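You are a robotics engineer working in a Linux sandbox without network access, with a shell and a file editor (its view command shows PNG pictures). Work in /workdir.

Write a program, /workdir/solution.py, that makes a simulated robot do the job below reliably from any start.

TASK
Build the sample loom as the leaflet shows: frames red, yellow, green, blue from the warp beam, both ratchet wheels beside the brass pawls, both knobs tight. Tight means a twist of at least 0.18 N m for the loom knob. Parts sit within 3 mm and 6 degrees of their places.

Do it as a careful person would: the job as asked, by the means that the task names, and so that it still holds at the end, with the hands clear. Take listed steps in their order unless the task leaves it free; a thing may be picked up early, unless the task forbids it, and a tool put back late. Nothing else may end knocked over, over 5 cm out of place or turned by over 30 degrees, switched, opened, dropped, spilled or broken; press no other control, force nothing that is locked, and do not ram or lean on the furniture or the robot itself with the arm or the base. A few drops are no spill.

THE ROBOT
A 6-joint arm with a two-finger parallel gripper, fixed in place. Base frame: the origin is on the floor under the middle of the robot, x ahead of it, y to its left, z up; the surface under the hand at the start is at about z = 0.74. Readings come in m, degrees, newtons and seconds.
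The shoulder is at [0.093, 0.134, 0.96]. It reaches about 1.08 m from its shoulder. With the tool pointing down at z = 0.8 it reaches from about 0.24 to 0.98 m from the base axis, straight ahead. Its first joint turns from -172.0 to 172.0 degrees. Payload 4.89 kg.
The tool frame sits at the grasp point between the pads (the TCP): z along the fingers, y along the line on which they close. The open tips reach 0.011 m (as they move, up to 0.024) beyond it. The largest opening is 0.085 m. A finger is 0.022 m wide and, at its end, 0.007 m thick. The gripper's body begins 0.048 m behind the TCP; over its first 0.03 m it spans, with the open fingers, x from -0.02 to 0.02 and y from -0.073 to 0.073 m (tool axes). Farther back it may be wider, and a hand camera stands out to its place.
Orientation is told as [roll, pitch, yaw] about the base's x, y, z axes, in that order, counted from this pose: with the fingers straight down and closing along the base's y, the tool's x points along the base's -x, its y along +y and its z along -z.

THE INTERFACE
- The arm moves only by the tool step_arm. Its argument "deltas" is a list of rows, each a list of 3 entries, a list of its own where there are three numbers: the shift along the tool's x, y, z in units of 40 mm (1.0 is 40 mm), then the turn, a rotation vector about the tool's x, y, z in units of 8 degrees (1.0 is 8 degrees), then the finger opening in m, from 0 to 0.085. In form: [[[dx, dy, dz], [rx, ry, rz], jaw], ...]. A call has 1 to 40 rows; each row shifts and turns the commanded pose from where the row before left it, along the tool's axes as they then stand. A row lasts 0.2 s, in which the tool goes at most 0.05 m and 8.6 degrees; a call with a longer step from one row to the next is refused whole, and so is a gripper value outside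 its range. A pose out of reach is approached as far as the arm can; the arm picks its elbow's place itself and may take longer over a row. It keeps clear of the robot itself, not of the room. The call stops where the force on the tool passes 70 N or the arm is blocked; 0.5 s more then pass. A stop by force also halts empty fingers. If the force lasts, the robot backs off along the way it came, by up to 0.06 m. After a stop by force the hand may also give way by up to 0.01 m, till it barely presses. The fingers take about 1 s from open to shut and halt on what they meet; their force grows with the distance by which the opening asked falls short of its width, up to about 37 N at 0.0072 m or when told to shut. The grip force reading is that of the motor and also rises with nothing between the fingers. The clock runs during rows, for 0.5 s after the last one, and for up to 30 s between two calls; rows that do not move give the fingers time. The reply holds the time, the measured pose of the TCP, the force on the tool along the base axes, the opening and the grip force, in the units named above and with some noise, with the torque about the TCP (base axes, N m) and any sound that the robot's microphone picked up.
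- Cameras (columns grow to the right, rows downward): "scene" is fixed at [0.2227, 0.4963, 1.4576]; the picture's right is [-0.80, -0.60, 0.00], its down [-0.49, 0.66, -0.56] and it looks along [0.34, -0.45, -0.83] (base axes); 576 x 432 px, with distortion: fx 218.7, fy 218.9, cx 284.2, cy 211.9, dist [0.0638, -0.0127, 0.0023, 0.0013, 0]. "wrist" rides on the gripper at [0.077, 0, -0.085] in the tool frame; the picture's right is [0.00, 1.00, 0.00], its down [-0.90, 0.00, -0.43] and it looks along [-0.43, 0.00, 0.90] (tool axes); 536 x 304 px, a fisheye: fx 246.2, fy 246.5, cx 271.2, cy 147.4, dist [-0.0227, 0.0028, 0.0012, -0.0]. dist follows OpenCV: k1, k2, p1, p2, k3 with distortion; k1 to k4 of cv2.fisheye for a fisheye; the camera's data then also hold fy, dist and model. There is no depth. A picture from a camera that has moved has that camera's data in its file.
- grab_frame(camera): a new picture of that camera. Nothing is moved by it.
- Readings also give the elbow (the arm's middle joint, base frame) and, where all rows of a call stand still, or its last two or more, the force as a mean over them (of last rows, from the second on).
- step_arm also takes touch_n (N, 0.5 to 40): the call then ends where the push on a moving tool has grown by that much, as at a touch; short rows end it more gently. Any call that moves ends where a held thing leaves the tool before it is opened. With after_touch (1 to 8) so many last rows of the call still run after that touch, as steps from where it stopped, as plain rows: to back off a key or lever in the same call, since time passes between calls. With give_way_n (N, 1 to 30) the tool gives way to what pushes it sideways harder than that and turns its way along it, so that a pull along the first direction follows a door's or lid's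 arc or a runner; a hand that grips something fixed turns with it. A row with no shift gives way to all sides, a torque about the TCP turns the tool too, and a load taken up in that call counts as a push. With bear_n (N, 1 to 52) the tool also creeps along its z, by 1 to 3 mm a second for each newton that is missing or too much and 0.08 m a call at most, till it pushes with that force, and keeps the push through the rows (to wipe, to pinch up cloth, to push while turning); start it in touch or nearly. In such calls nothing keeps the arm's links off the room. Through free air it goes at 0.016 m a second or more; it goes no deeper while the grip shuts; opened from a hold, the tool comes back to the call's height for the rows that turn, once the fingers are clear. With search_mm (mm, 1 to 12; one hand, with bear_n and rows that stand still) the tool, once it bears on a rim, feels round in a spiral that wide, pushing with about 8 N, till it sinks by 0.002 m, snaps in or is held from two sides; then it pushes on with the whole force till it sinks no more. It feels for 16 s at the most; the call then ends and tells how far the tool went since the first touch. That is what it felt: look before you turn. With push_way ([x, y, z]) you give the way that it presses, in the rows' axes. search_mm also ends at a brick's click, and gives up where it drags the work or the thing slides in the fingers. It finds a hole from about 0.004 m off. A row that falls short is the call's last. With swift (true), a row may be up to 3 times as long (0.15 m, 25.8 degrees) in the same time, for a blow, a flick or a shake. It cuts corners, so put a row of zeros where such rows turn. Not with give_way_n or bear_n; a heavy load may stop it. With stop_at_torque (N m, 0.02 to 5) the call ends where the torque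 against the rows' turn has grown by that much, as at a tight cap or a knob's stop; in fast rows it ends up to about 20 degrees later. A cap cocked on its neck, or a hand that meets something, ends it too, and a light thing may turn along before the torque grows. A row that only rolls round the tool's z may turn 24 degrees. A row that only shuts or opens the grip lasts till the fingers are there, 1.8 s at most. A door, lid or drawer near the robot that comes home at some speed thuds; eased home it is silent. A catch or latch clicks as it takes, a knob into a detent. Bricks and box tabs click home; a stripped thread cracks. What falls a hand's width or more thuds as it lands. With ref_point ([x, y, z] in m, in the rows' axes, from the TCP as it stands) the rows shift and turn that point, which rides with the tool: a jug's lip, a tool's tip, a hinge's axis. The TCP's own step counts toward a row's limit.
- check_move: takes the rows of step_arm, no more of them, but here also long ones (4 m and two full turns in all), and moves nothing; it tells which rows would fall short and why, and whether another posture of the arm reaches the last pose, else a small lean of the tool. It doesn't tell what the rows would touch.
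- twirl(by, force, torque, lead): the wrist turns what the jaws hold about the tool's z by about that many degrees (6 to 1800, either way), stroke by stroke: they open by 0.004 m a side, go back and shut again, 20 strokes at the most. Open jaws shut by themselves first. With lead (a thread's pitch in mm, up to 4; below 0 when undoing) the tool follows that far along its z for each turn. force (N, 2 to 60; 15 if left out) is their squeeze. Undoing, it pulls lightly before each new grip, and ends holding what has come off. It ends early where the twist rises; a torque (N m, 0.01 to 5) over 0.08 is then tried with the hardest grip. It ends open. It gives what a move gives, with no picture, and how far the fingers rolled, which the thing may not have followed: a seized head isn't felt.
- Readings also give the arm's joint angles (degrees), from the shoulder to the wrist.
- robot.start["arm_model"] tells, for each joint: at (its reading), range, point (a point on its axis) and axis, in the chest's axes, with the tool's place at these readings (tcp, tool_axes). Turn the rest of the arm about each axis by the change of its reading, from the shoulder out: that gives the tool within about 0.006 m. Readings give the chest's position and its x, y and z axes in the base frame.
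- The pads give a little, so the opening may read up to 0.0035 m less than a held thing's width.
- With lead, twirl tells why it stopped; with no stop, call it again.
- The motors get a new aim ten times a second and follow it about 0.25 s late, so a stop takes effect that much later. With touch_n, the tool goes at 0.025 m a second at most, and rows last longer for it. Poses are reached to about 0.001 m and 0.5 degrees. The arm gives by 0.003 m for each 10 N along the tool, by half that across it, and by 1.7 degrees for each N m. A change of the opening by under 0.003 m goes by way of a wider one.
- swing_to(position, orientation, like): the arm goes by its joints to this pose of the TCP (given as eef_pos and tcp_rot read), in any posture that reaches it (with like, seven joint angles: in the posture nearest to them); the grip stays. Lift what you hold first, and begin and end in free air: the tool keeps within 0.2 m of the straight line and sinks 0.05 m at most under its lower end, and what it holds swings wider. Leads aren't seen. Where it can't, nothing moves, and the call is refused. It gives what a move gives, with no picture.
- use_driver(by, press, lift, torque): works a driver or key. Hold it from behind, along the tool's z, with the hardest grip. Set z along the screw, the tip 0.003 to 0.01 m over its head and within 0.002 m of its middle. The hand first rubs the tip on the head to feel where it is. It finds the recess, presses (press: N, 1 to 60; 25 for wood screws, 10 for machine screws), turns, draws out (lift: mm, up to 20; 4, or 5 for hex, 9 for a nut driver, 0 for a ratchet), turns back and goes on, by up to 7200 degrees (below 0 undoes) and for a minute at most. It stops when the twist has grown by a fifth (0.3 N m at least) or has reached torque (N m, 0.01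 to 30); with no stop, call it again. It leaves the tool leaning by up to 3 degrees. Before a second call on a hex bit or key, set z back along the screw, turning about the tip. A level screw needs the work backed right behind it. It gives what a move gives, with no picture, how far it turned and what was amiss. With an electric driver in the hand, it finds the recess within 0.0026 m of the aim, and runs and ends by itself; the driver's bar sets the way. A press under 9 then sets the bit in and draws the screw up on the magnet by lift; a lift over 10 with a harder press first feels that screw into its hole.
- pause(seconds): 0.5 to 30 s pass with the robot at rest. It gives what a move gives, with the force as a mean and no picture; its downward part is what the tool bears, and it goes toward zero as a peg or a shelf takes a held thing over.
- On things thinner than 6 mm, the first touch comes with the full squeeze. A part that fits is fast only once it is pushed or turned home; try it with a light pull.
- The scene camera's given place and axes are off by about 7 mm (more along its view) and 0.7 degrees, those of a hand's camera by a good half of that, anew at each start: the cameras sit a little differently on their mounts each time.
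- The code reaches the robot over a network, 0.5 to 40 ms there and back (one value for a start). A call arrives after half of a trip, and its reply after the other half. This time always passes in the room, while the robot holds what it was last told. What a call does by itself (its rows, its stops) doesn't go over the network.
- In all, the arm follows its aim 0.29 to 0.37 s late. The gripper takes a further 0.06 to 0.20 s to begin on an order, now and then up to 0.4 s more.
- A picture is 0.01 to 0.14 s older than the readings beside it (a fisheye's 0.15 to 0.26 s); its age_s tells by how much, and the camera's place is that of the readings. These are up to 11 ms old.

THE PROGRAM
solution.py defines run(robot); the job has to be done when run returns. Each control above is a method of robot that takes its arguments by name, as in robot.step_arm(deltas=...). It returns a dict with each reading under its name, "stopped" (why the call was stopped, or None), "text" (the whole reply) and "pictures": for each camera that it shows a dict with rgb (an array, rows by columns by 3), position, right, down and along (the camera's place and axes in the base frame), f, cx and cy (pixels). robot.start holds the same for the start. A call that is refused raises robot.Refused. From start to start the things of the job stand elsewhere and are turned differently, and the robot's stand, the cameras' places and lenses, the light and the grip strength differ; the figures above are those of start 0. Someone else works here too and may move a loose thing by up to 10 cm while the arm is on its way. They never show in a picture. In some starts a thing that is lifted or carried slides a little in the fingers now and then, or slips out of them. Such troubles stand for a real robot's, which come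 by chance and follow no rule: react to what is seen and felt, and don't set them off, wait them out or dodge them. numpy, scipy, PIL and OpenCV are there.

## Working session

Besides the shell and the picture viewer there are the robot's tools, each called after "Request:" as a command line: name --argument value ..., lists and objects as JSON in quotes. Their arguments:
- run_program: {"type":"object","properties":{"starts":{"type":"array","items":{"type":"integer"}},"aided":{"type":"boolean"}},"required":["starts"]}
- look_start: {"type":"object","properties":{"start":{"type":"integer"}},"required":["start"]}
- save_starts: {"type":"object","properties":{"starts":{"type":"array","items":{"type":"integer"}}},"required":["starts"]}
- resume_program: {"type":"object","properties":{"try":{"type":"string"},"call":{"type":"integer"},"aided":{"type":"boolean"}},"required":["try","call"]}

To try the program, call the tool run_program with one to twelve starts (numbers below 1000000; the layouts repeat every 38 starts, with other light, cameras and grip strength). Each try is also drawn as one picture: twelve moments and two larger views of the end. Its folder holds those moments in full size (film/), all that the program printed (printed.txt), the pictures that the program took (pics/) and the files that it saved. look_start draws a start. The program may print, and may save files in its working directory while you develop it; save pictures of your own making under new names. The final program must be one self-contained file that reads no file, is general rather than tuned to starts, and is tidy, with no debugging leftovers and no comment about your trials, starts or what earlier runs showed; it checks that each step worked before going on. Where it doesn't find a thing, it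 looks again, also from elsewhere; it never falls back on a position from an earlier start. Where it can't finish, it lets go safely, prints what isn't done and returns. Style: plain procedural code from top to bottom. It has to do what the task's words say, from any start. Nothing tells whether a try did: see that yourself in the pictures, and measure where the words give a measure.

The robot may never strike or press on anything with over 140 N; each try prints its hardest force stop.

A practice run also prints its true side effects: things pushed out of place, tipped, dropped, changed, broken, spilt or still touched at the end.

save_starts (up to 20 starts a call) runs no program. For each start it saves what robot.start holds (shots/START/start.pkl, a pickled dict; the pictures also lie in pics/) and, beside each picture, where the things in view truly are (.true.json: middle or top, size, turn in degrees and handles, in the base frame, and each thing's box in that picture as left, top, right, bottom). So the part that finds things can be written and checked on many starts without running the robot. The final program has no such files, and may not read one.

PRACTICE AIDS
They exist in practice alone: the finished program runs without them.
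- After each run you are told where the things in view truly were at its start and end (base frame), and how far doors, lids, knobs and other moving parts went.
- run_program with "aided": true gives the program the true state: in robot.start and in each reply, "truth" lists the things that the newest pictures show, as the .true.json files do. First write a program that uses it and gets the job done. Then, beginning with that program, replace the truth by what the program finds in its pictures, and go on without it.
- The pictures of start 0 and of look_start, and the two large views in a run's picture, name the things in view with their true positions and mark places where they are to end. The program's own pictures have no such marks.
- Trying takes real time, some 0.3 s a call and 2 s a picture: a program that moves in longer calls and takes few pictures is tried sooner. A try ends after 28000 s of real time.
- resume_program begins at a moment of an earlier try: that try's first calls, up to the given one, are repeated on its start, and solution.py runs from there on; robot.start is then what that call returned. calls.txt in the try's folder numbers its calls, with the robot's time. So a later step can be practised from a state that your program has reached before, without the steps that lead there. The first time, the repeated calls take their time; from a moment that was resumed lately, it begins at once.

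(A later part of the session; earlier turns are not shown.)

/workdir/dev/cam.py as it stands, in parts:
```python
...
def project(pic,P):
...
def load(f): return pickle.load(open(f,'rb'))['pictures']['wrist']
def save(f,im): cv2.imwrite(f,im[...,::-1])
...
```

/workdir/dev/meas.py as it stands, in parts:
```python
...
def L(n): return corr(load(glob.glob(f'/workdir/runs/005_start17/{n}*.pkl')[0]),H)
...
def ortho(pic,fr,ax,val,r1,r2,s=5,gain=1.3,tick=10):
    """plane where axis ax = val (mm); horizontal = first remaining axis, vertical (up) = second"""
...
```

Request:
run_program --starts '[0,4,5,10,12,13,14,16,19,11]' --aided true

```text
start 0: the program ran to its end; ended at 31 s after 24 calls; force stops 0; side effects: none; picture: runs/007_start0/film.png
truly, at the start (base frame, m): loom frame middle [0.486, -0.298, 0.808], turned -73.0 degrees; red heddle frame middle [0.726, -0.153, 0.793], turned -127.0 degrees; yellow heddle frame middle [0.806, -0.048, 0.793], turned -127.0 degrees; green heddle frame middle [0.699, -0.188, 0.793], turned -127.0 degrees; blue heddle frame middle [0.779, -0.083, 0.793], turned -127.0 degrees; reed middle [0.752, -0.118, 0.785], turned -127.0 degrees; warp beam middle [0.36, -0.486, 0.773], turned -133.0 degrees; take-up roller middle [0.168, -0.559, 0.763], turned 88.0 degrees; cross beam middle [0.657, -0.045, 0.758], turned -37.0 degrees; cross beam middle [0.609, -0.009, 0.758], turned -37.0 degrees; reed rail middle [0.263, -0.548, 0.757], turned 38.0 degrees; castle board middle [0.227, -0.685, 0.753], turned 41.0 degrees; loom knob middle [0.185, -0.326, 0.749], turned 16.0 degrees; loom knob middle [0.072, -0.455, 0.749], turned -55.0 degrees; shaft board middle [0.697, -0.075, 0.756], turned -127.0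 degrees
truly, at the end (base frame, m): loom frame middle [0.486, -0.298, 0.808], turned -73.0 degrees; red heddle frame middle [0.726, -0.153, 0.793], turned -127.0 degrees; yellow heddle frame middle [0.806, -0.048, 0.793], turned -127.0 degrees; green heddle frame middle [0.699, -0.188, 0.793], turned -127.0 degrees; blue heddle frame middle [0.779, -0.083, 0.793], turned -127.0 degrees; reed middle [0.752, -0.118, 0.785], turned -127.0 degrees; warp beam middle [0.36, -0.486, 0.773], turned -133.0 degrees; take-up roller middle [0.168, -0.559, 0.763], turned 88.0 degrees; cross beam middle [0.657, -0.045, 0.758], turned -37.0 degrees; cross beam middle [0.609, -0.009, 0.758], turned -37.0 degrees; reed rail middle [0.263, -0.548, 0.757], turned 38.0 degrees; castle board middle [0.227, -0.685, 0.753], turned 41.0 degrees; loom knob middle [0.185, -0.326, 0.749], turned 16.0 degrees; loom knob middle [0.072, -0.455, 0.749], turned -55.0 degrees; shaft board middle [0.697, -0.075, 0.756], turned -127.0 degrees; loom leaflet middle [0.748, -0.531, 0.873], turned -122.0 degrees

start 4: the program ran to its end; ended at 31 s after 24 calls; force stops 0; side effects: none; picture: runs/007_start4/film.png
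truly, at the start (base frame, m): loom frame middle [0.566, -0.363, 0.808], turned -57.0 degrees; red heddle frame middle [0.81, -0.222, 0.793], turned -135.0 degrees; yellow heddle frame middle [0.904, -0.129, 0.793], turned -135.0 degrees; green heddle frame middle [0.779, -0.253, 0.793], turned -135.0 degrees; blue heddle frame middle [0.872, -0.16, 0.793], turned -135.0 degrees; reed middle [0.841, -0.191, 0.785], turned -135.0 degrees; warp beam middle [0.452, -0.555, 0.773], turned -139.0 degrees; take-up roller middle [0.238, -0.728, 0.767], turned -60.0 degrees; cross beam middle [0.757, -0.106, 0.758], turned -45.0 degrees; cross beam middle [0.699, -0.051, 0.758], turned -69.0 degrees; reed rail middle [0.357, -0.641, 0.757], turned -139.0 degrees; castle board middle [0.306, -0.685, 0.755], turned -139.0 degrees; loom knob middle [0.261, -0.432, 0.754], turned 36.0 degrees; loom knob middle [0.208, -0.608, 0.758], turned -162.0 degrees; shaft board middle [0.792, -0.141, 0.756], turned -135.0 degrees
truly, at the end (base frame, m): loom frame middle [0.566, -0.363, 0.808], turned -57.0 degrees; red heddle frame middle [0.81, -0.222, 0.793], turned -135.0 degrees; yellow heddle frame middle [0.904, -0.129, 0.793], turned -135.0 degrees; green heddle frame middle [0.779, -0.253, 0.793], turned -135.0 degrees; blue heddle frame middle [0.872, -0.16, 0.793], turned -135.0 degrees; reed middle [0.841, -0.191, 0.785], turned -135.0 degrees; warp beam middle [0.452, -0.555, 0.773], turned -139.0 degrees; take-up roller middle [0.238, -0.728, 0.767], turned -60.0 degrees; cross beam middle [0.757, -0.106, 0.758], turned -45.0 degrees; cross beam middle [0.699, -0.051, 0.758], turned -69.0 degrees; reed rail middle [0.357, -0.641, 0.757], turned -139.0 degrees; castle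 board middle [0.306, -0.685, 0.755], turned -139.0 degrees; loom knob middle [0.261, -0.432, 0.754], turned 36.0 degrees; loom knob middle [0.208, -0.608, 0.758], turned -162.0 degrees; beam board middle [0.35, -0.588, 0.76], turned -139.0 degrees; shaft board middle [0.792, -0.141, 0.756], turned -135.0 degrees

start 5: the program ran to its end; ended at 34 s after 24 calls; force stops 0; side effects: none; picture: runs/007_start5/film.png
truly, at the start (base frame, m): loom frame middle [0.535, -0.399, 0.808], turned 15.0 degrees; red heddle frame middle [0.764, -0.247, 0.793], turned -135.0 degrees; yellow heddle frame middle [0.858, -0.154, 0.793], turned -135.0 degrees; green heddle frame middle [0.733, -0.278, 0.793], turned -135.0 degrees; blue heddle frame middle [0.827, -0.185, 0.793], turned -135.0 degrees; reed middle [0.795, -0.216, 0.785], turned -135.0 degrees; warp beam middle [0.387, -0.579, 0.773], turned -134.0 degrees; take-up roller middle [0.227, -0.771, 0.769], turned -145.0 degrees; cross beam middle [0.711, -0.131, 0.758], turned -45.0 degrees; cross beam middle [0.641, -0.07, 0.758], turned 103.0 degrees; reed rail middle [0.3, -0.673, 0.757], turned -134.0 degrees; castle board middle [0.178, -0.771, 0.752], turned 150.0 degrees; loom knob middle [0.272, -0.513, 0.758], turned -143.0 degrees; loom knob middle [0.085, -0.602, 0.752], turned 160.0 degrees; beam board middle [0.288, -0.62, 0.76], turned -134.0 degrees
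truly, at the end (base frame, m): loom frame middle [0.535, -0.399, 0.808], turned 15.0 degrees; red heddle frame middle [0.764, -0.247, 0.793], turned -135.0 degrees; yellow heddle frame middle [0.858, -0.154, 0.793], turned -135.0 degrees; green heddle frame middle [0.733, -0.278, 0.793], turned -135.0 degrees; blue heddle frame middle [0.827, -0.185, 0.793], turned -135.0 degrees; reed middle [0.795, -0.216, 0.785], turned -135.0 degrees; warp beam middle [0.387, -0.579, 0.773], turned -134.0 degrees; take-up roller middle [0.227, -0.771, 0.769], turned -145.0 degrees; cross beam middle [0.711, -0.131, 0.758], turned -45.0 degrees; cross beam middle [0.641, -0.07, 0.758], turned 103.0 degrees; reed rail middle [0.3, -0.673, 0.757], turned -134.0 degrees; castle board middle [0.178, -0.771, 0.752], turned 150.0 degrees; loom knob middle [0.272, -0.513, 0.758], turned -143.0 degrees; loom knob middle [0.085, -0.602, 0.752], turned 160.0 degrees; shaft board middle [0.746, -0.166, 0.756], turned -135.0 degrees; loom leaflet middle [0.787, -0.639, 0.873], turned -123.0 degrees

start 10: the program ran to its end; ended at 32 s after 24 calls; force stops 0; side effects: none; picture: runs/007_start10/film.png
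truly, at the start (base frame, m): loom frame middle [0.554, -0.42, 0.808], turned -150.0 degrees; red heddle frame middle [0.787, -0.271, 0.793], turned -141.0 degrees; yellow heddle frame middle [0.889, -0.187, 0.793], turned -141.0 degrees; green heddle frame middle [0.753, -0.298, 0.793], turned -141.0 degrees; blue heddle frame middle [0.855, -0.215, 0.793], turned -141.0 degrees; reed middle [0.821, -0.243, 0.785], turned -141.0 degrees; warp beam middle [0.437, -0.628, 0.773], turned -137.0 degrees; take-up roller middle [0.619, -0.697, 0.755], turned 132.0 degrees; cross beam middle [0.722, -0.16, 0.758], turned 135.0 degrees; cross beam middle [0.707, -0.103, 0.758], turned -51.0 degrees; reed rail middle [0.29, -0.827, 0.756], turned -35.0 degrees; castle board middle [0.232, -0.759, 0.754], turned 131.0 degrees; loom knob middle [0.227, -0.524, 0.749], turned 84.0 degrees; loom knob middle [0.202, -0.662, 0.758], turned -90.0 degrees
truly, at the end (base frame, m): loom frame middle [0.554, -0.42, 0.808], turned -150.0 degrees; red heddle frame middle [0.787, -0.271, 0.793], turned -141.0 degrees; yellow heddle frame middle [0.889, -0.187, 0.793], turned -141.0 degrees; green heddle frame middle [0.753, -0.298, 0.793], turned -141.0 degrees; blue heddle frame middle [0.855, -0.215, 0.793], turned -141.0 degrees; reed middle [0.821, -0.243, 0.785], turned -141.0 degrees; warp beam middle [0.437, -0.628, 0.773], turned -137.0 degrees; take-up roller middle [0.619, -0.697, 0.755], turned 132.0 degrees; cross beam middle [0.722, -0.16, 0.758], turned 135.0 degrees; cross beam middle [0.707, -0.103, 0.758], turned -51.0 degrees; reed rail middle [0.29, -0.827, 0.756], turned -35.0 degrees; castle board middle [0.232, -0.759, 0.754], turned 131.0 degrees; loom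 knob middle [0.227, -0.524, 0.749], turned 84.0 degrees; loom knob middle [0.202, -0.662, 0.758], turned -90.0 degrees; shaft board middle [0.777, -0.189, 0.756], turned -141.0 degrees; beam board middle [0.336, -0.664, 0.76], turned -137.0 degrees

start 12: the program ran to its end; ended at 36 s after 25 calls; force stops 0; side effects: none; picture: runs/007_start12/film.png
truly, at the start (base frame, m): loom frame middle [0.515, -0.454, 0.808], turned 145.0 degrees; red heddle frame middle [0.754, -0.231, 0.793], turned -135.0 degrees; yellow heddle frame middle [0.847, -0.137, 0.793], turned -135.0 degrees; green heddle frame middle [0.723, -0.262, 0.793], turned -135.0 degrees; blue heddle frame middle [0.816, -0.168, 0.793], turned -135.0 degrees; reed middle [0.785, -0.2, 0.785], turned -135.0 degrees; warp beam middle [0.391, -0.566, 0.773], turned -135.0 degrees; take-up roller middle [0.3, -0.761, 0.775], turned 29.0 degrees; cross beam middle [0.699, -0.115, 0.758], turned -45.0 degrees; cross beam middle [0.656, -0.073, 0.758], turned -45.0 degrees; reed rail middle [0.302, -0.657, 0.757], turned -135.0 degrees; castle board middle [0.254, -0.704, 0.755], turned -135.0 degrees; loom knob middle [0.252, -0.527, 0.758], turned -173.0 degrees; loom knob middle [0.161, -0.51, 0.753], turned -78.0 degrees; beam board middle [0.292, -0.604, 0.76], turned -135.0 degrees
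truly, at the end (base frame, m): loom frame middle [0.515, -0.454, 0.808], turned 145.0 degrees; red heddle frame middle [0.754, -0.231, 0.793], turned -135.0 degrees; yellow heddle frame middle [0.847, -0.137, 0.793], turned -135.0 degrees; green heddle frame middle [0.723, -0.262, 0.793], turned -135.0 degrees; blue heddle frame middle [0.816, -0.168, 0.793], turned -135.0 degrees; reed middle [0.785, -0.2, 0.785], turned -135.0 degrees; warp beam middle [0.391, -0.566, 0.773], turned -135.0 degrees; take-up roller middle [0.3, -0.761, 0.775], turned 29.0 degrees; cross beam middle [0.699, -0.115, 0.758], turned -45.0 degrees; cross beam middle [0.656, -0.073, 0.758], turned -45.0 degrees; reed rail middle [0.302, -0.657, 0.757], turned -135.0 degrees; castle board middle [0.254, -0.704, 0.755], turned -135.0 degrees; loom knob middle [0.252, -0.527, 0.758], turned -173.0 degrees; loom knob middle [0.161, -0.51, 0.753], turned -78.0 degrees; loom leaflet middle [0.744, -0.627, 0.873], turned -133.0 degrees; beam board middle [0.292, -0.604, 0.76], turned -135.0 degrees

start 13: the program ran to its end; ended at 35 s after 25 calls; force stops 0; side effects: none; picture: runs/007_start13/film.png
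truly, at the start (base frame, m): loom frame middle [0.546, -0.271, 0.808], turned 76.0 degrees; red heddle frame middle [0.748, -0.085, 0.793], turned -134.0 degrees; yellow heddle frame middle [0.84, 0.01, 0.793], turned -134.0 degrees; green heddle frame middle [0.718, -0.116, 0.793], turned -134.0 degrees; blue heddle frame middle [0.809, -0.021, 0.793], turned -134.0 degrees; reed middle [0.779, -0.053, 0.785], turned -134.0 degrees; warp beam middle [0.4, -0.454, 0.773], turned -136.0 degrees; take-up roller middle [0.266, -0.681, 0.757], turned -152.0 degrees; cross beam middle [0.692, 0.03, 0.758], turned -44.0 degrees; cross beam middle [0.649, 0.072, 0.758], turned -44.0 degrees; reed rail middle [0.31, -0.545, 0.757], turned -136.0 degrees; castle board middle [0.188, -0.63, 0.746], turned -148.0 degrees; loom knob middle [0.244, -0.323, 0.751], turned 56.0 degrees; loom knob middle [0.262, -0.261, 0.749], turned 171.0 degrees; beam board middle [0.3, -0.492, 0.76], turned -136.0 degrees
truly, at the end (base frame, m): loom frame middle [0.546, -0.271, 0.808], turned 76.0 degrees; red heddle frame middle [0.748, -0.085, 0.793], turned -134.0 degrees; yellow heddle frame middle [0.84, 0.01, 0.793], turned -134.0 degrees; green heddle frame middle [0.718, -0.116, 0.793], turned -134.0 degrees; blue heddle frame middle [0.809, -0.021, 0.793], turned -134.0 degrees; reed middle [0.779, -0.053, 0.785], turned -134.0 degrees; warp beam middle [0.4, -0.454, 0.773], turned -136.0 degrees; take-up roller middle [0.266, -0.681, 0.757], turned -152.0 degrees; cross beam middle [0.692, 0.03, 0.758], turned -44.0 degrees; cross beam middle [0.649, 0.072, 0.758], turned -44.0 degrees; reed rail middle [0.31, -0.545, 0.757], turned -136.0 degrees; castle board middle [0.188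, -0.63, 0.746], turned -148.0 degrees; loom knob middle [0.244, -0.323, 0.751], turned 56.0 degrees; loom knob middle [0.262, -0.261, 0.749], turned 171.0 degrees; loom leaflet middle [0.763, -0.496, 0.873], turned -148.0 degrees; shaft board middle [0.728, -0.004, 0.756], turned -134.0 degrees

start 14: the program ran to its end; ended at 32 s after 24 calls; force stops 0; side effects: none; picture: runs/007_start14/film.png
truly, at the start (base frame, m): loom frame middle [0.535, -0.293, 0.808], turned 130.0 degrees; red heddle frame middle [0.777, -0.186, 0.793], turned -132.0 degrees; yellow heddle frame middle [0.865, -0.087, 0.793], turned -132.0 degrees; green heddle frame middle [0.748, -0.219, 0.793], turned -132.0 degrees; blue heddle frame middle [0.836, -0.12, 0.793], turned -132.0 degrees; reed middle [0.807, -0.153, 0.785], turned -132.0 degrees; warp beam middle [0.418, -0.517, 0.773], turned -133.0 degrees; take-up roller middle [0.547, -0.609, 0.754], turned 140.0 degrees; cross beam middle [0.717, -0.074, 0.758], turned -42.0 degrees; cross beam middle [0.663, -0.063, 0.758], turned -43.0 degrees; reed rail middle [0.142, -0.692, 0.748], turned 17.0 degrees; castle board middle [0.362, -0.679, 0.755], turned -147.0 degrees; loom knob middle [0.281, -0.497, 0.758], turned -52.0 degrees; loom knob middle [0.092, -0.507, 0.749], turned -5.0 degrees
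truly, at the end (base frame, m): loom frame middle [0.535, -0.293, 0.808], turned 130.0 degrees; red heddle frame middle [0.777, -0.186, 0.793], turned -132.0 degrees; yellow heddle frame middle [0.865, -0.087, 0.793], turned -132.0 degrees; green heddle frame middle [0.748, -0.219, 0.793], turned -132.0 degrees; blue heddle frame middle [0.836, -0.12, 0.793], turned -132.0 degrees; reed middle [0.807, -0.153, 0.785], turned -132.0 degrees; warp beam middle [0.418, -0.517, 0.773], turned -133.0 degrees; take-up roller middle [0.547, -0.609, 0.754], turned 140.0 degrees; cross beam middle [0.717, -0.074, 0.758], turned -42.0 degrees; cross beam middle [0.663, -0.063, 0.758], turned -43.0 degrees; reed rail middle [0.142, -0.692, 0.748], turned 17.0 degrees; castle board middle [0.362, -0.679, 0.755], turned -147.0 degrees; loom knob middle [0.281, -0.497, 0.758], turned -52.0 degrees; loom knob middle [0.092, -0.507, 0.749], turned -5.0 degrees; shaft board middle [0.754, -0.107, 0.756], turned -132.0 degrees; beam board middle [0.32, -0.559, 0.76], turned -133.0 degrees

start 16: the program ran to its end; ended at 31 s after 24 calls; force stops 0; side effects: none; picture: runs/007_start16/film.png
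truly, at the start (base frame, m): loom frame middle [0.439, -0.642, 0.808], turned 116.0 degrees; red heddle frame middle [0.672, -0.445, 0.793], turned -138.0 degrees; yellow heddle frame middle [0.771, -0.357, 0.793], turned -138.0 degrees; green heddle frame middle [0.639, -0.474, 0.793], turned -138.0 degrees; blue heddle frame middle [0.738, -0.386, 0.793], turned -138.0 degrees; reed middle [0.705, -0.416, 0.785], turned -138.0 degrees; warp beam middle [0.299, -0.777, 0.773], turned -132.0 degrees; take-up roller middle [0.107, -0.979, 0.768], turned -39.0 degrees; cross beam middle [0.625, -0.326, 0.758], turned -48.0 degrees; cross beam middle [0.585, -0.281, 0.758], turned -48.0 degrees; reed rail middle [0.215, -0.874, 0.757], turned -132.0 degrees; castle board middle [0.17, -0.982, 0.754], turned -160.0 degrees; loom knob middle [0.104, -0.722, 0.758], turned -94.0 degrees; loom knob middle [0.056, -0.77, 0.758], turned -72.0 degrees; shaft board middle [0.658, -0.363, 0.756], turned -138.0 degrees
truly, at the end (base frame, m): loom frame middle [0.439, -0.642, 0.808], turned 116.0 degrees; red heddle frame middle [0.672, -0.445, 0.793], turned -138.0 degrees; yellow heddle frame middle [0.771, -0.357, 0.793], turned -138.0 degrees; green heddle frame middle [0.639, -0.474, 0.793], turned -138.0 degrees; blue heddle frame middle [0.738, -0.386, 0.793], turned -138.0 degrees; reed middle [0.705, -0.416, 0.785], turned -138.0 degrees; warp beam middle [0.299, -0.777, 0.773], turned -132.0 degrees; take-up roller middle [0.107, -0.979, 0.768], turned -39.0 degrees; cross beam middle [0.625, -0.326, 0.758], turned -48.0 degrees; cross beam middle [0.585, -0.281, 0.758], turned -48.0 degrees; reed rail middle [0.215, -0.874, 0.757], turned -132.0 degrees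; castle board middle [0.17, -0.982, 0.754], turned -160.0 degrees; loom knob middle [0.104, -0.722, 0.758], turned -94.0 degrees; loom knob middle [0.056, -0.77, 0.758], turned -72.0 degrees; shaft board middle [0.658, -0.363, 0.756], turned -138.0 degrees; loom leaflet middle [0.687, -0.874, 0.873], turned -125.0 degrees

start 19: the program ran to its end; ended at 31 s after 24 calls; force stops 0; side effects: none; picture: runs/007_start19/film.png
truly, at the start (base frame, m): loom frame middle [0.453, -0.457, 0.808], turned -161.0 degrees; red heddle frame middle [0.658, -0.282, 0.793], turned -135.0 degrees; yellow heddle frame middle [0.752, -0.189, 0.793], turned -135.0 degrees; green heddle frame middle [0.627, -0.313, 0.793], turned -135.0 degrees; blue heddle frame middle [0.721, -0.22, 0.793], turned -135.0 degrees; reed middle [0.689, -0.251, 0.785], turned -135.0 degrees; warp beam middle [0.285, -0.623, 0.773], turned -134.0 degrees; take-up roller middle [0.003, -0.918, 0.755], turned 35.0 degrees; cross beam middle [0.605, -0.166, 0.758], turned -45.0 degrees; cross beam middle [0.562, -0.124, 0.758], turned -45.0 degrees; reed rail middle [0.25, -0.766, 0.757], turned -140.0 degrees; castle board middle [0.164, -0.852, 0.753], turned 127.0 degrees; loom knob middle [0.086, -0.524, 0.749], turned 117.0 degrees; loom knob middle [0.1, -0.705, 0.758], turned 129.0 degrees; shaft board middle [0.64, -0.202, 0.756], turned -135.0 degrees
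truly, at the end (base frame, m): loom frame middle [0.453, -0.457, 0.808], turned -161.0 degrees; red heddle frame middle [0.658, -0.282, 0.793], turned -135.0 degrees; yellow heddle frame middle [0.752, -0.189, 0.793], turned -135.0 degrees; green heddle frame middle [0.627, -0.313, 0.793], turned -135.0 degrees; blue heddle frame middle [0.721, -0.22, 0.793], turned -135.0 degrees; reed middle [0.689, -0.251, 0.785], turned -135.0 degrees; warp beam middle [0.285, -0.623, 0.773], turned -134.0 degrees; take-up roller middle [0.003, -0.918, 0.755], turned 35.0 degrees; cross beam middle [0.605, -0.166, 0.758], turned -45.0 degrees; cross beam middle [0.562, -0.124, 0.758], turned -45.0 degrees; reed rail middle [0.25, -0.766, 0.757], turned -140.0 degrees; castle board middle [0.164, -0.852, 0.753], turned 127.0 degrees; loom knob middle [0.086, -0.524, 0.749], turned 117.0 degrees; loom knob middle [0.1, -0.705, 0.758], turned 129.0 degrees; loom leaflet middle [0.67, -0.682, 0.873], turned -130.0 degrees; shaft board middle [0.64, -0.202, 0.756], turned -135.0 degrees

start 11: the program ran to its end; ended at 32 s after 24 calls; force stops 0; side effects: none; picture: runs/007_start11/film.png
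truly, at the start (base frame, m): loom frame middle [0.462, -0.469, 0.808], turned 28.0 degrees; red heddle frame middle [0.715, -0.335, 0.793], turned -133.0 degrees; yellow heddle frame middle [0.806, -0.238, 0.793], turned -133.0 degrees; green heddle frame middle [0.685, -0.367, 0.793], turned -133.0 degrees; blue heddle frame middle [0.775, -0.27, 0.793], turned -133.0 degrees; reed middle [0.745, -0.303, 0.785], turned -133.0 degrees; warp beam middle [0.351, -0.682, 0.773], turned -132.0 degrees; take-up roller middle [0.201, -0.919, 0.754], turned 42.0 degrees; cross beam middle [0.658, -0.221, 0.758], turned -43.0 degrees; cross beam middle [0.614, -0.18, 0.758], turned -43.0 degrees; reed rail middle [0.317, -0.882, 0.757], turned -153.0 degrees; castle board middle [0.081, -0.752, 0.754], turned 55.0 degrees; loom knob middle [0.187, -0.578, 0.758], turned -31.0 degrees; loom knob middle [0.186, -0.697, 0.758], turned -38.0 degrees; shaft board middle [0.694, -0.255, 0.756], turned -133.0 degrees
truly, at the end (base frame, m): loom frame middle [0.462, -0.469, 0.808], turned 28.0 degrees; red heddle frame middle [0.715, -0.335, 0.793], turned -133.0 degrees; yellow heddle frame middle [0.806, -0.238, 0.793], turned -133.0 degrees; green heddle frame middle [0.685, -0.367, 0.793], turned -133.0 degrees; blue heddle frame middle [0.775, -0.27, 0.793], turned -133.0 degrees; reed middle [0.745, -0.303, 0.785], turned -133.0 degrees; warp beam middle [0.351, -0.682, 0.773], turned -132.0 degrees; take-up roller middle [0.201, -0.919, 0.754], turned 42.0 degrees; cross beam middle [0.658, -0.221, 0.758], turned -43.0 degrees; cross beam middle [0.614, -0.18, 0.758], turned -43.0 degrees; reed rail middle [0.317, -0.882, 0.757], turned -153.0 degrees; castle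 board middle [0.081, -0.752, 0.754], turned 55.0 degrees; loom knob middle [0.187, -0.578, 0.758], turned -31.0 degrees; loom knob middle [0.186, -0.697, 0.758], turned -38.0 degrees; shaft board middle [0.694, -0.255, 0.756], turned -133.0 degrees; beam board middle [0.254, -0.726, 0.76], turned -132.0 degrees
```

```bash
ls /workdir/runs
```

```text
002_start1
003_start17
004_start17
005_start17
006_start7
007_start0
007_start10
007_start11
007_start12
007_start13
007_start14
007_start16
007_start19
007_start4
007_start5
```

```bash
cd /workdir
python3 -c "
import sys,glob;sys.path.insert(0,'dev')
from cam import *
T=np.array([[-1,-1,0],[1,-1,0],[0,0,2**.5]])/2**.5
out=[]
for s in (10,19,16,12,0,14):
    acc=[];
    w,h,res=800,450,0.002
    d=pickle.load(open(f'runs/007_start{s}/c0.pkl','rb'));c=np.array(d['truth'][0]['centre']);c[2]=0.75
    o=c+T[0]*0.08+T[1]*0.08
    U,V=np.meshgrid((np.arange(w)-w/2+.5)*res,(np.arange(h)-h/2+.5)*res);P=o+U[...,None]*T[0]-V[...,None]*T[1]
    best=np.full((h,w),9.);im=np.zeros((h,w,3),np.uint8)
    for k in range(7):
        p=load(f'runs/007_start{s}/s{k}.pkl');uv=project(p,P).astype(np.float32)
        ok=(uv[...,1]>2)&(uv[...,1]<300)&(np.hypot(uv[...,0]-271,uv[...,1]-147)<255)&((uv[...,1]<185)|(abs(uv[...,0]-275)<75))
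        dd=np.linalg.norm(P-p['position'],axis=-1);m=ok&(dd<best);best[m]=dd[m];im[m]=cv2.remap(p['rgb'],uv[...,0],uv[...,1],1)[m]
    cv2.putText(im,str(s),(5,20),0,0.7,(255,255,0),2);out.append(im)
save('/tmp/a.png',np.vstack([np.hstack(out[i:i+2]) for i in (0,2,4)]))
"
```

```text
(no output)
```

View /tmp/a.png

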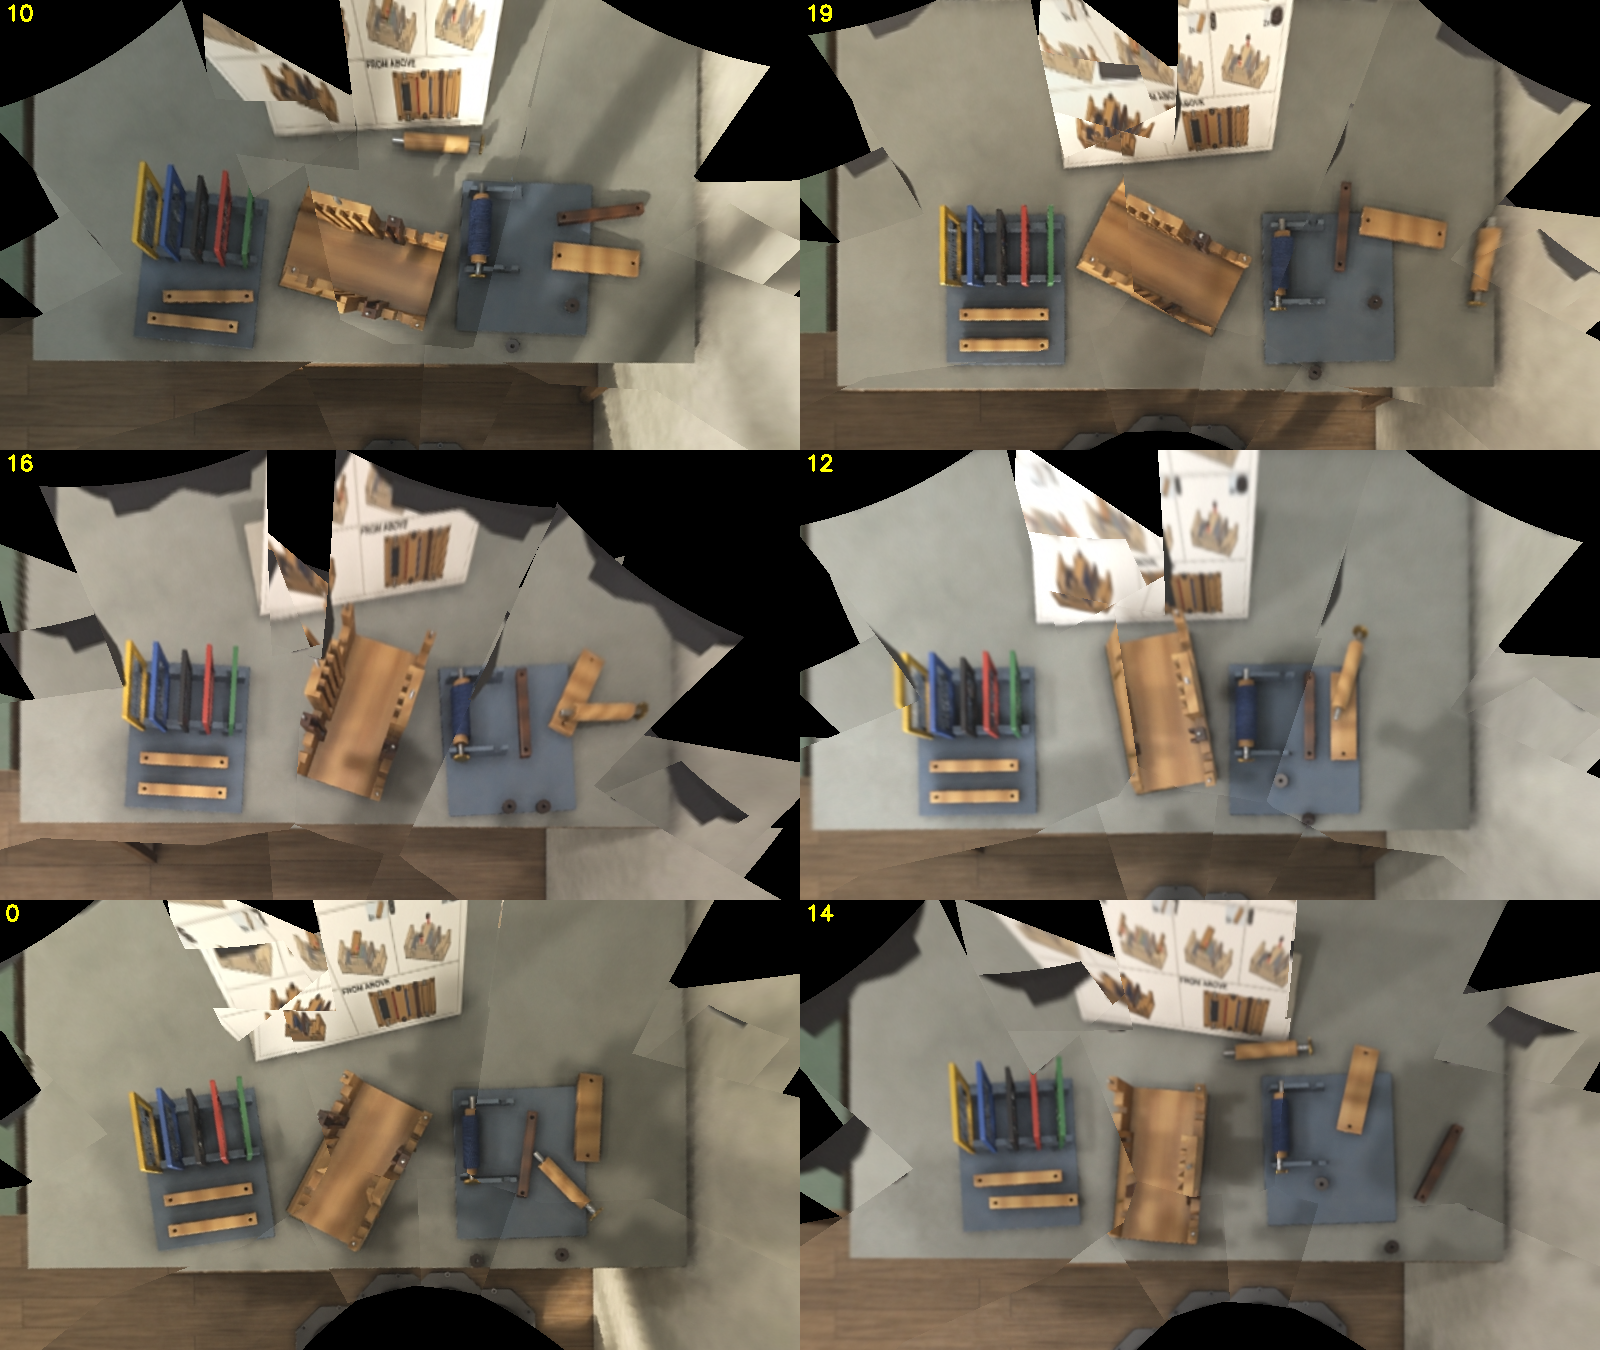

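```bash
cd /workdir; cat > dev/col.py <<'E'
import sys,glob;sys.path.insert(0,'dev')
from cam import *
def Rz(d): return Rot.from_euler('z',d,degrees=True).as_matrix()
out={}
for s in (0,4,5,10,11,12,13,14,16,19):
    ds=[pickle.load(open(f'runs/007_start{s}/s{k}.pkl','rb')) for k in range(7)]
    T={}
    for d in ds:
        for t in d['truth']: T[t['name'],tuple(t['centre'])]=t
    res={}
    for d in ds:
        p=d['pictures']['wrist'];im=cv2.GaussianBlur(p['rgb'].astype(np.float32),(0,0),0.5)+4
        f=np.dstack([np.log(im[...,0]/im[...,1]),np.log(im[...,2]/im[...,1]),np.log(im[...,1])])
        sub=f[10:180,60:480].reshape(-1,3); m=(abs(sub[:,0]-0.02)<0.12)&(abs(sub[:,1]+0.06)<0.14)&(sub[:,2]>4)&(sub[:,2]<5.3); w=np.median(sub[m],0)
        res.setdefault('table',[]).append(w[None])
        for t in T.values():
            if t['tilt']>16 and 'roller' not in t['name'] or t['name'] in('loom leaflet',): continue
            n=t['name'];R=Rz(t['yaw']);c=np.array(t['centre'])
            if n=='loom frame': P=[[x,y,-0.05] for x in(-.12,-.08,0,.08,.12) for y in (-.02,0.02)]
            elif n=='shaft board': P=[[0.11,0.1,-0.007],[-0.11,0.1,-0.007]]
            elif n=='beam board': continue
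            elif n=='loom knob': P=[[0.009*np.cos(a),0.009*np.sin(a),0.009] for a in range(6)]
            else: P=[[0,y,t['size'][2]/2-0.002] for y in np.linspace(-.04,.04,5)]
            P=c+np.array(P)@R.T;uv=project(p,P)
            if np.linalg.norm(c[:2]-p['position'][:2])>0.25 or uv[:,1].max()>180 or uv[:,1].min()<3: continue
            res.setdefault(n,[]).append(f[uv[:,1].round().astype(int),uv[:,0].round().astype(int)]-w)
    for n,v in res.items(): out.setdefault(n,[]).append(np.median(np.vstack(v),0))
for n,v in out.items(): print(n.ljust(20),np.round(np.min(v,0),2),np.round(np.median(v,0),2),np.round(np.max(v,0),2))
p=load('runs/007_start0/s2.pkl');im=p['rgb'].astype(float)+4;q=im[5:25,150:200].reshape(-1,3).mean(0);print(np.log(q/q[1]))
E
python3 dev/col.py; python3 -c "
import sys;sys.path.insert(0,'dev')
from meas import *
def fr(c,y): return (np.array(c),Rz(y+90))
a=ortho(L('p07_take-up_roller_1'),fr([0.343,-0.519,0.773],-135),2,0,(-100,100),(-25,25),s=8)
b=ortho(L('p06_warp_beam_1'),fr([0.402,-0.355,0.761],41),2,0,(-100,100),(-25,25),s=8)
c=ortho(L('p08_cross_beam_0'),fr([0.704,0.023,0.758],-47),2,9,(-100,100),(-18,18),s=8)
d=ortho(L('p01_red_heddle_frame_2'),(np.array([0.722,-0.124,0.793]),Rz(-137+90)),1,-4,(-100,100),(-5,48),s=8,gain=2)
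save('/tmp/a.png',np.vstack([a,b,c,d]))"
```

```text
table                [ 0.01 -0.15  4.64] [ 0.03 -0.11  4.76] [ 0.08 -0.07  5.05]
red heddle frame     [ 0.64 -0.03 -0.53] [ 0.74 -0.03 -0.49] [ 0.74  0.02 -0.47]
green heddle frame   [-0.42 -0.3  -0.07] [-0.38 -0.26 -0.02] [-0.34 -0.18  0.02]
reed                 [-0.02  0.06 -0.66] [ 0.01  0.07 -0.66] [ 0.02  0.1  -0.65]
cross beam           [ 0.2  -0.37  0.03] [ 0.23 -0.32  0.13] [ 0.25 -0.25  0.26]
shaft board          [-0.07  0.06 -0.4 ] [-0.05  0.1  -0.37] [-0.04  0.14 -0.35]
loom knob            [ 0.01  0.   -0.7 ] [ 0.05  0.05 -0.62] [ 0.07  0.07 -0.49]
take-up roller       [ 0.23 -0.34 -0.2 ] [ 0.25 -0.31  0.02] [ 0.26 -0.31  0.25]
warp beam            [-0.16  0.37 -0.77] [-0.15  0.39 -0.61] [-0.13  0.41 -0.42]
reed rail            [ 0.21 -0.11 -0.63] [ 0.22 -0.07 -0.5 ] [ 0.26 -0.04 -0.36]
castle board         [ 0.24 -0.37 -0.13] [ 0.25 -0.32 -0.01] [ 0.27 -0.27  0.28]
loom frame           [ 0.24 -0.31 -0.04] [ 0.26 -0.28  0.04] [ 0.28 -0.23  0.24]
yellow heddle frame  [ 0.11 -0.36  0.29] [ 0.11 -0.36  0.29] [ 0.11 -0.36  0.29]
blue heddle frame    [-0.24  0.46 -0.44] [-0.24  0.46 -0.44] [-0.24  0.46 -0.44]
[ 0.15350237  0.         -0.24113241]
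```

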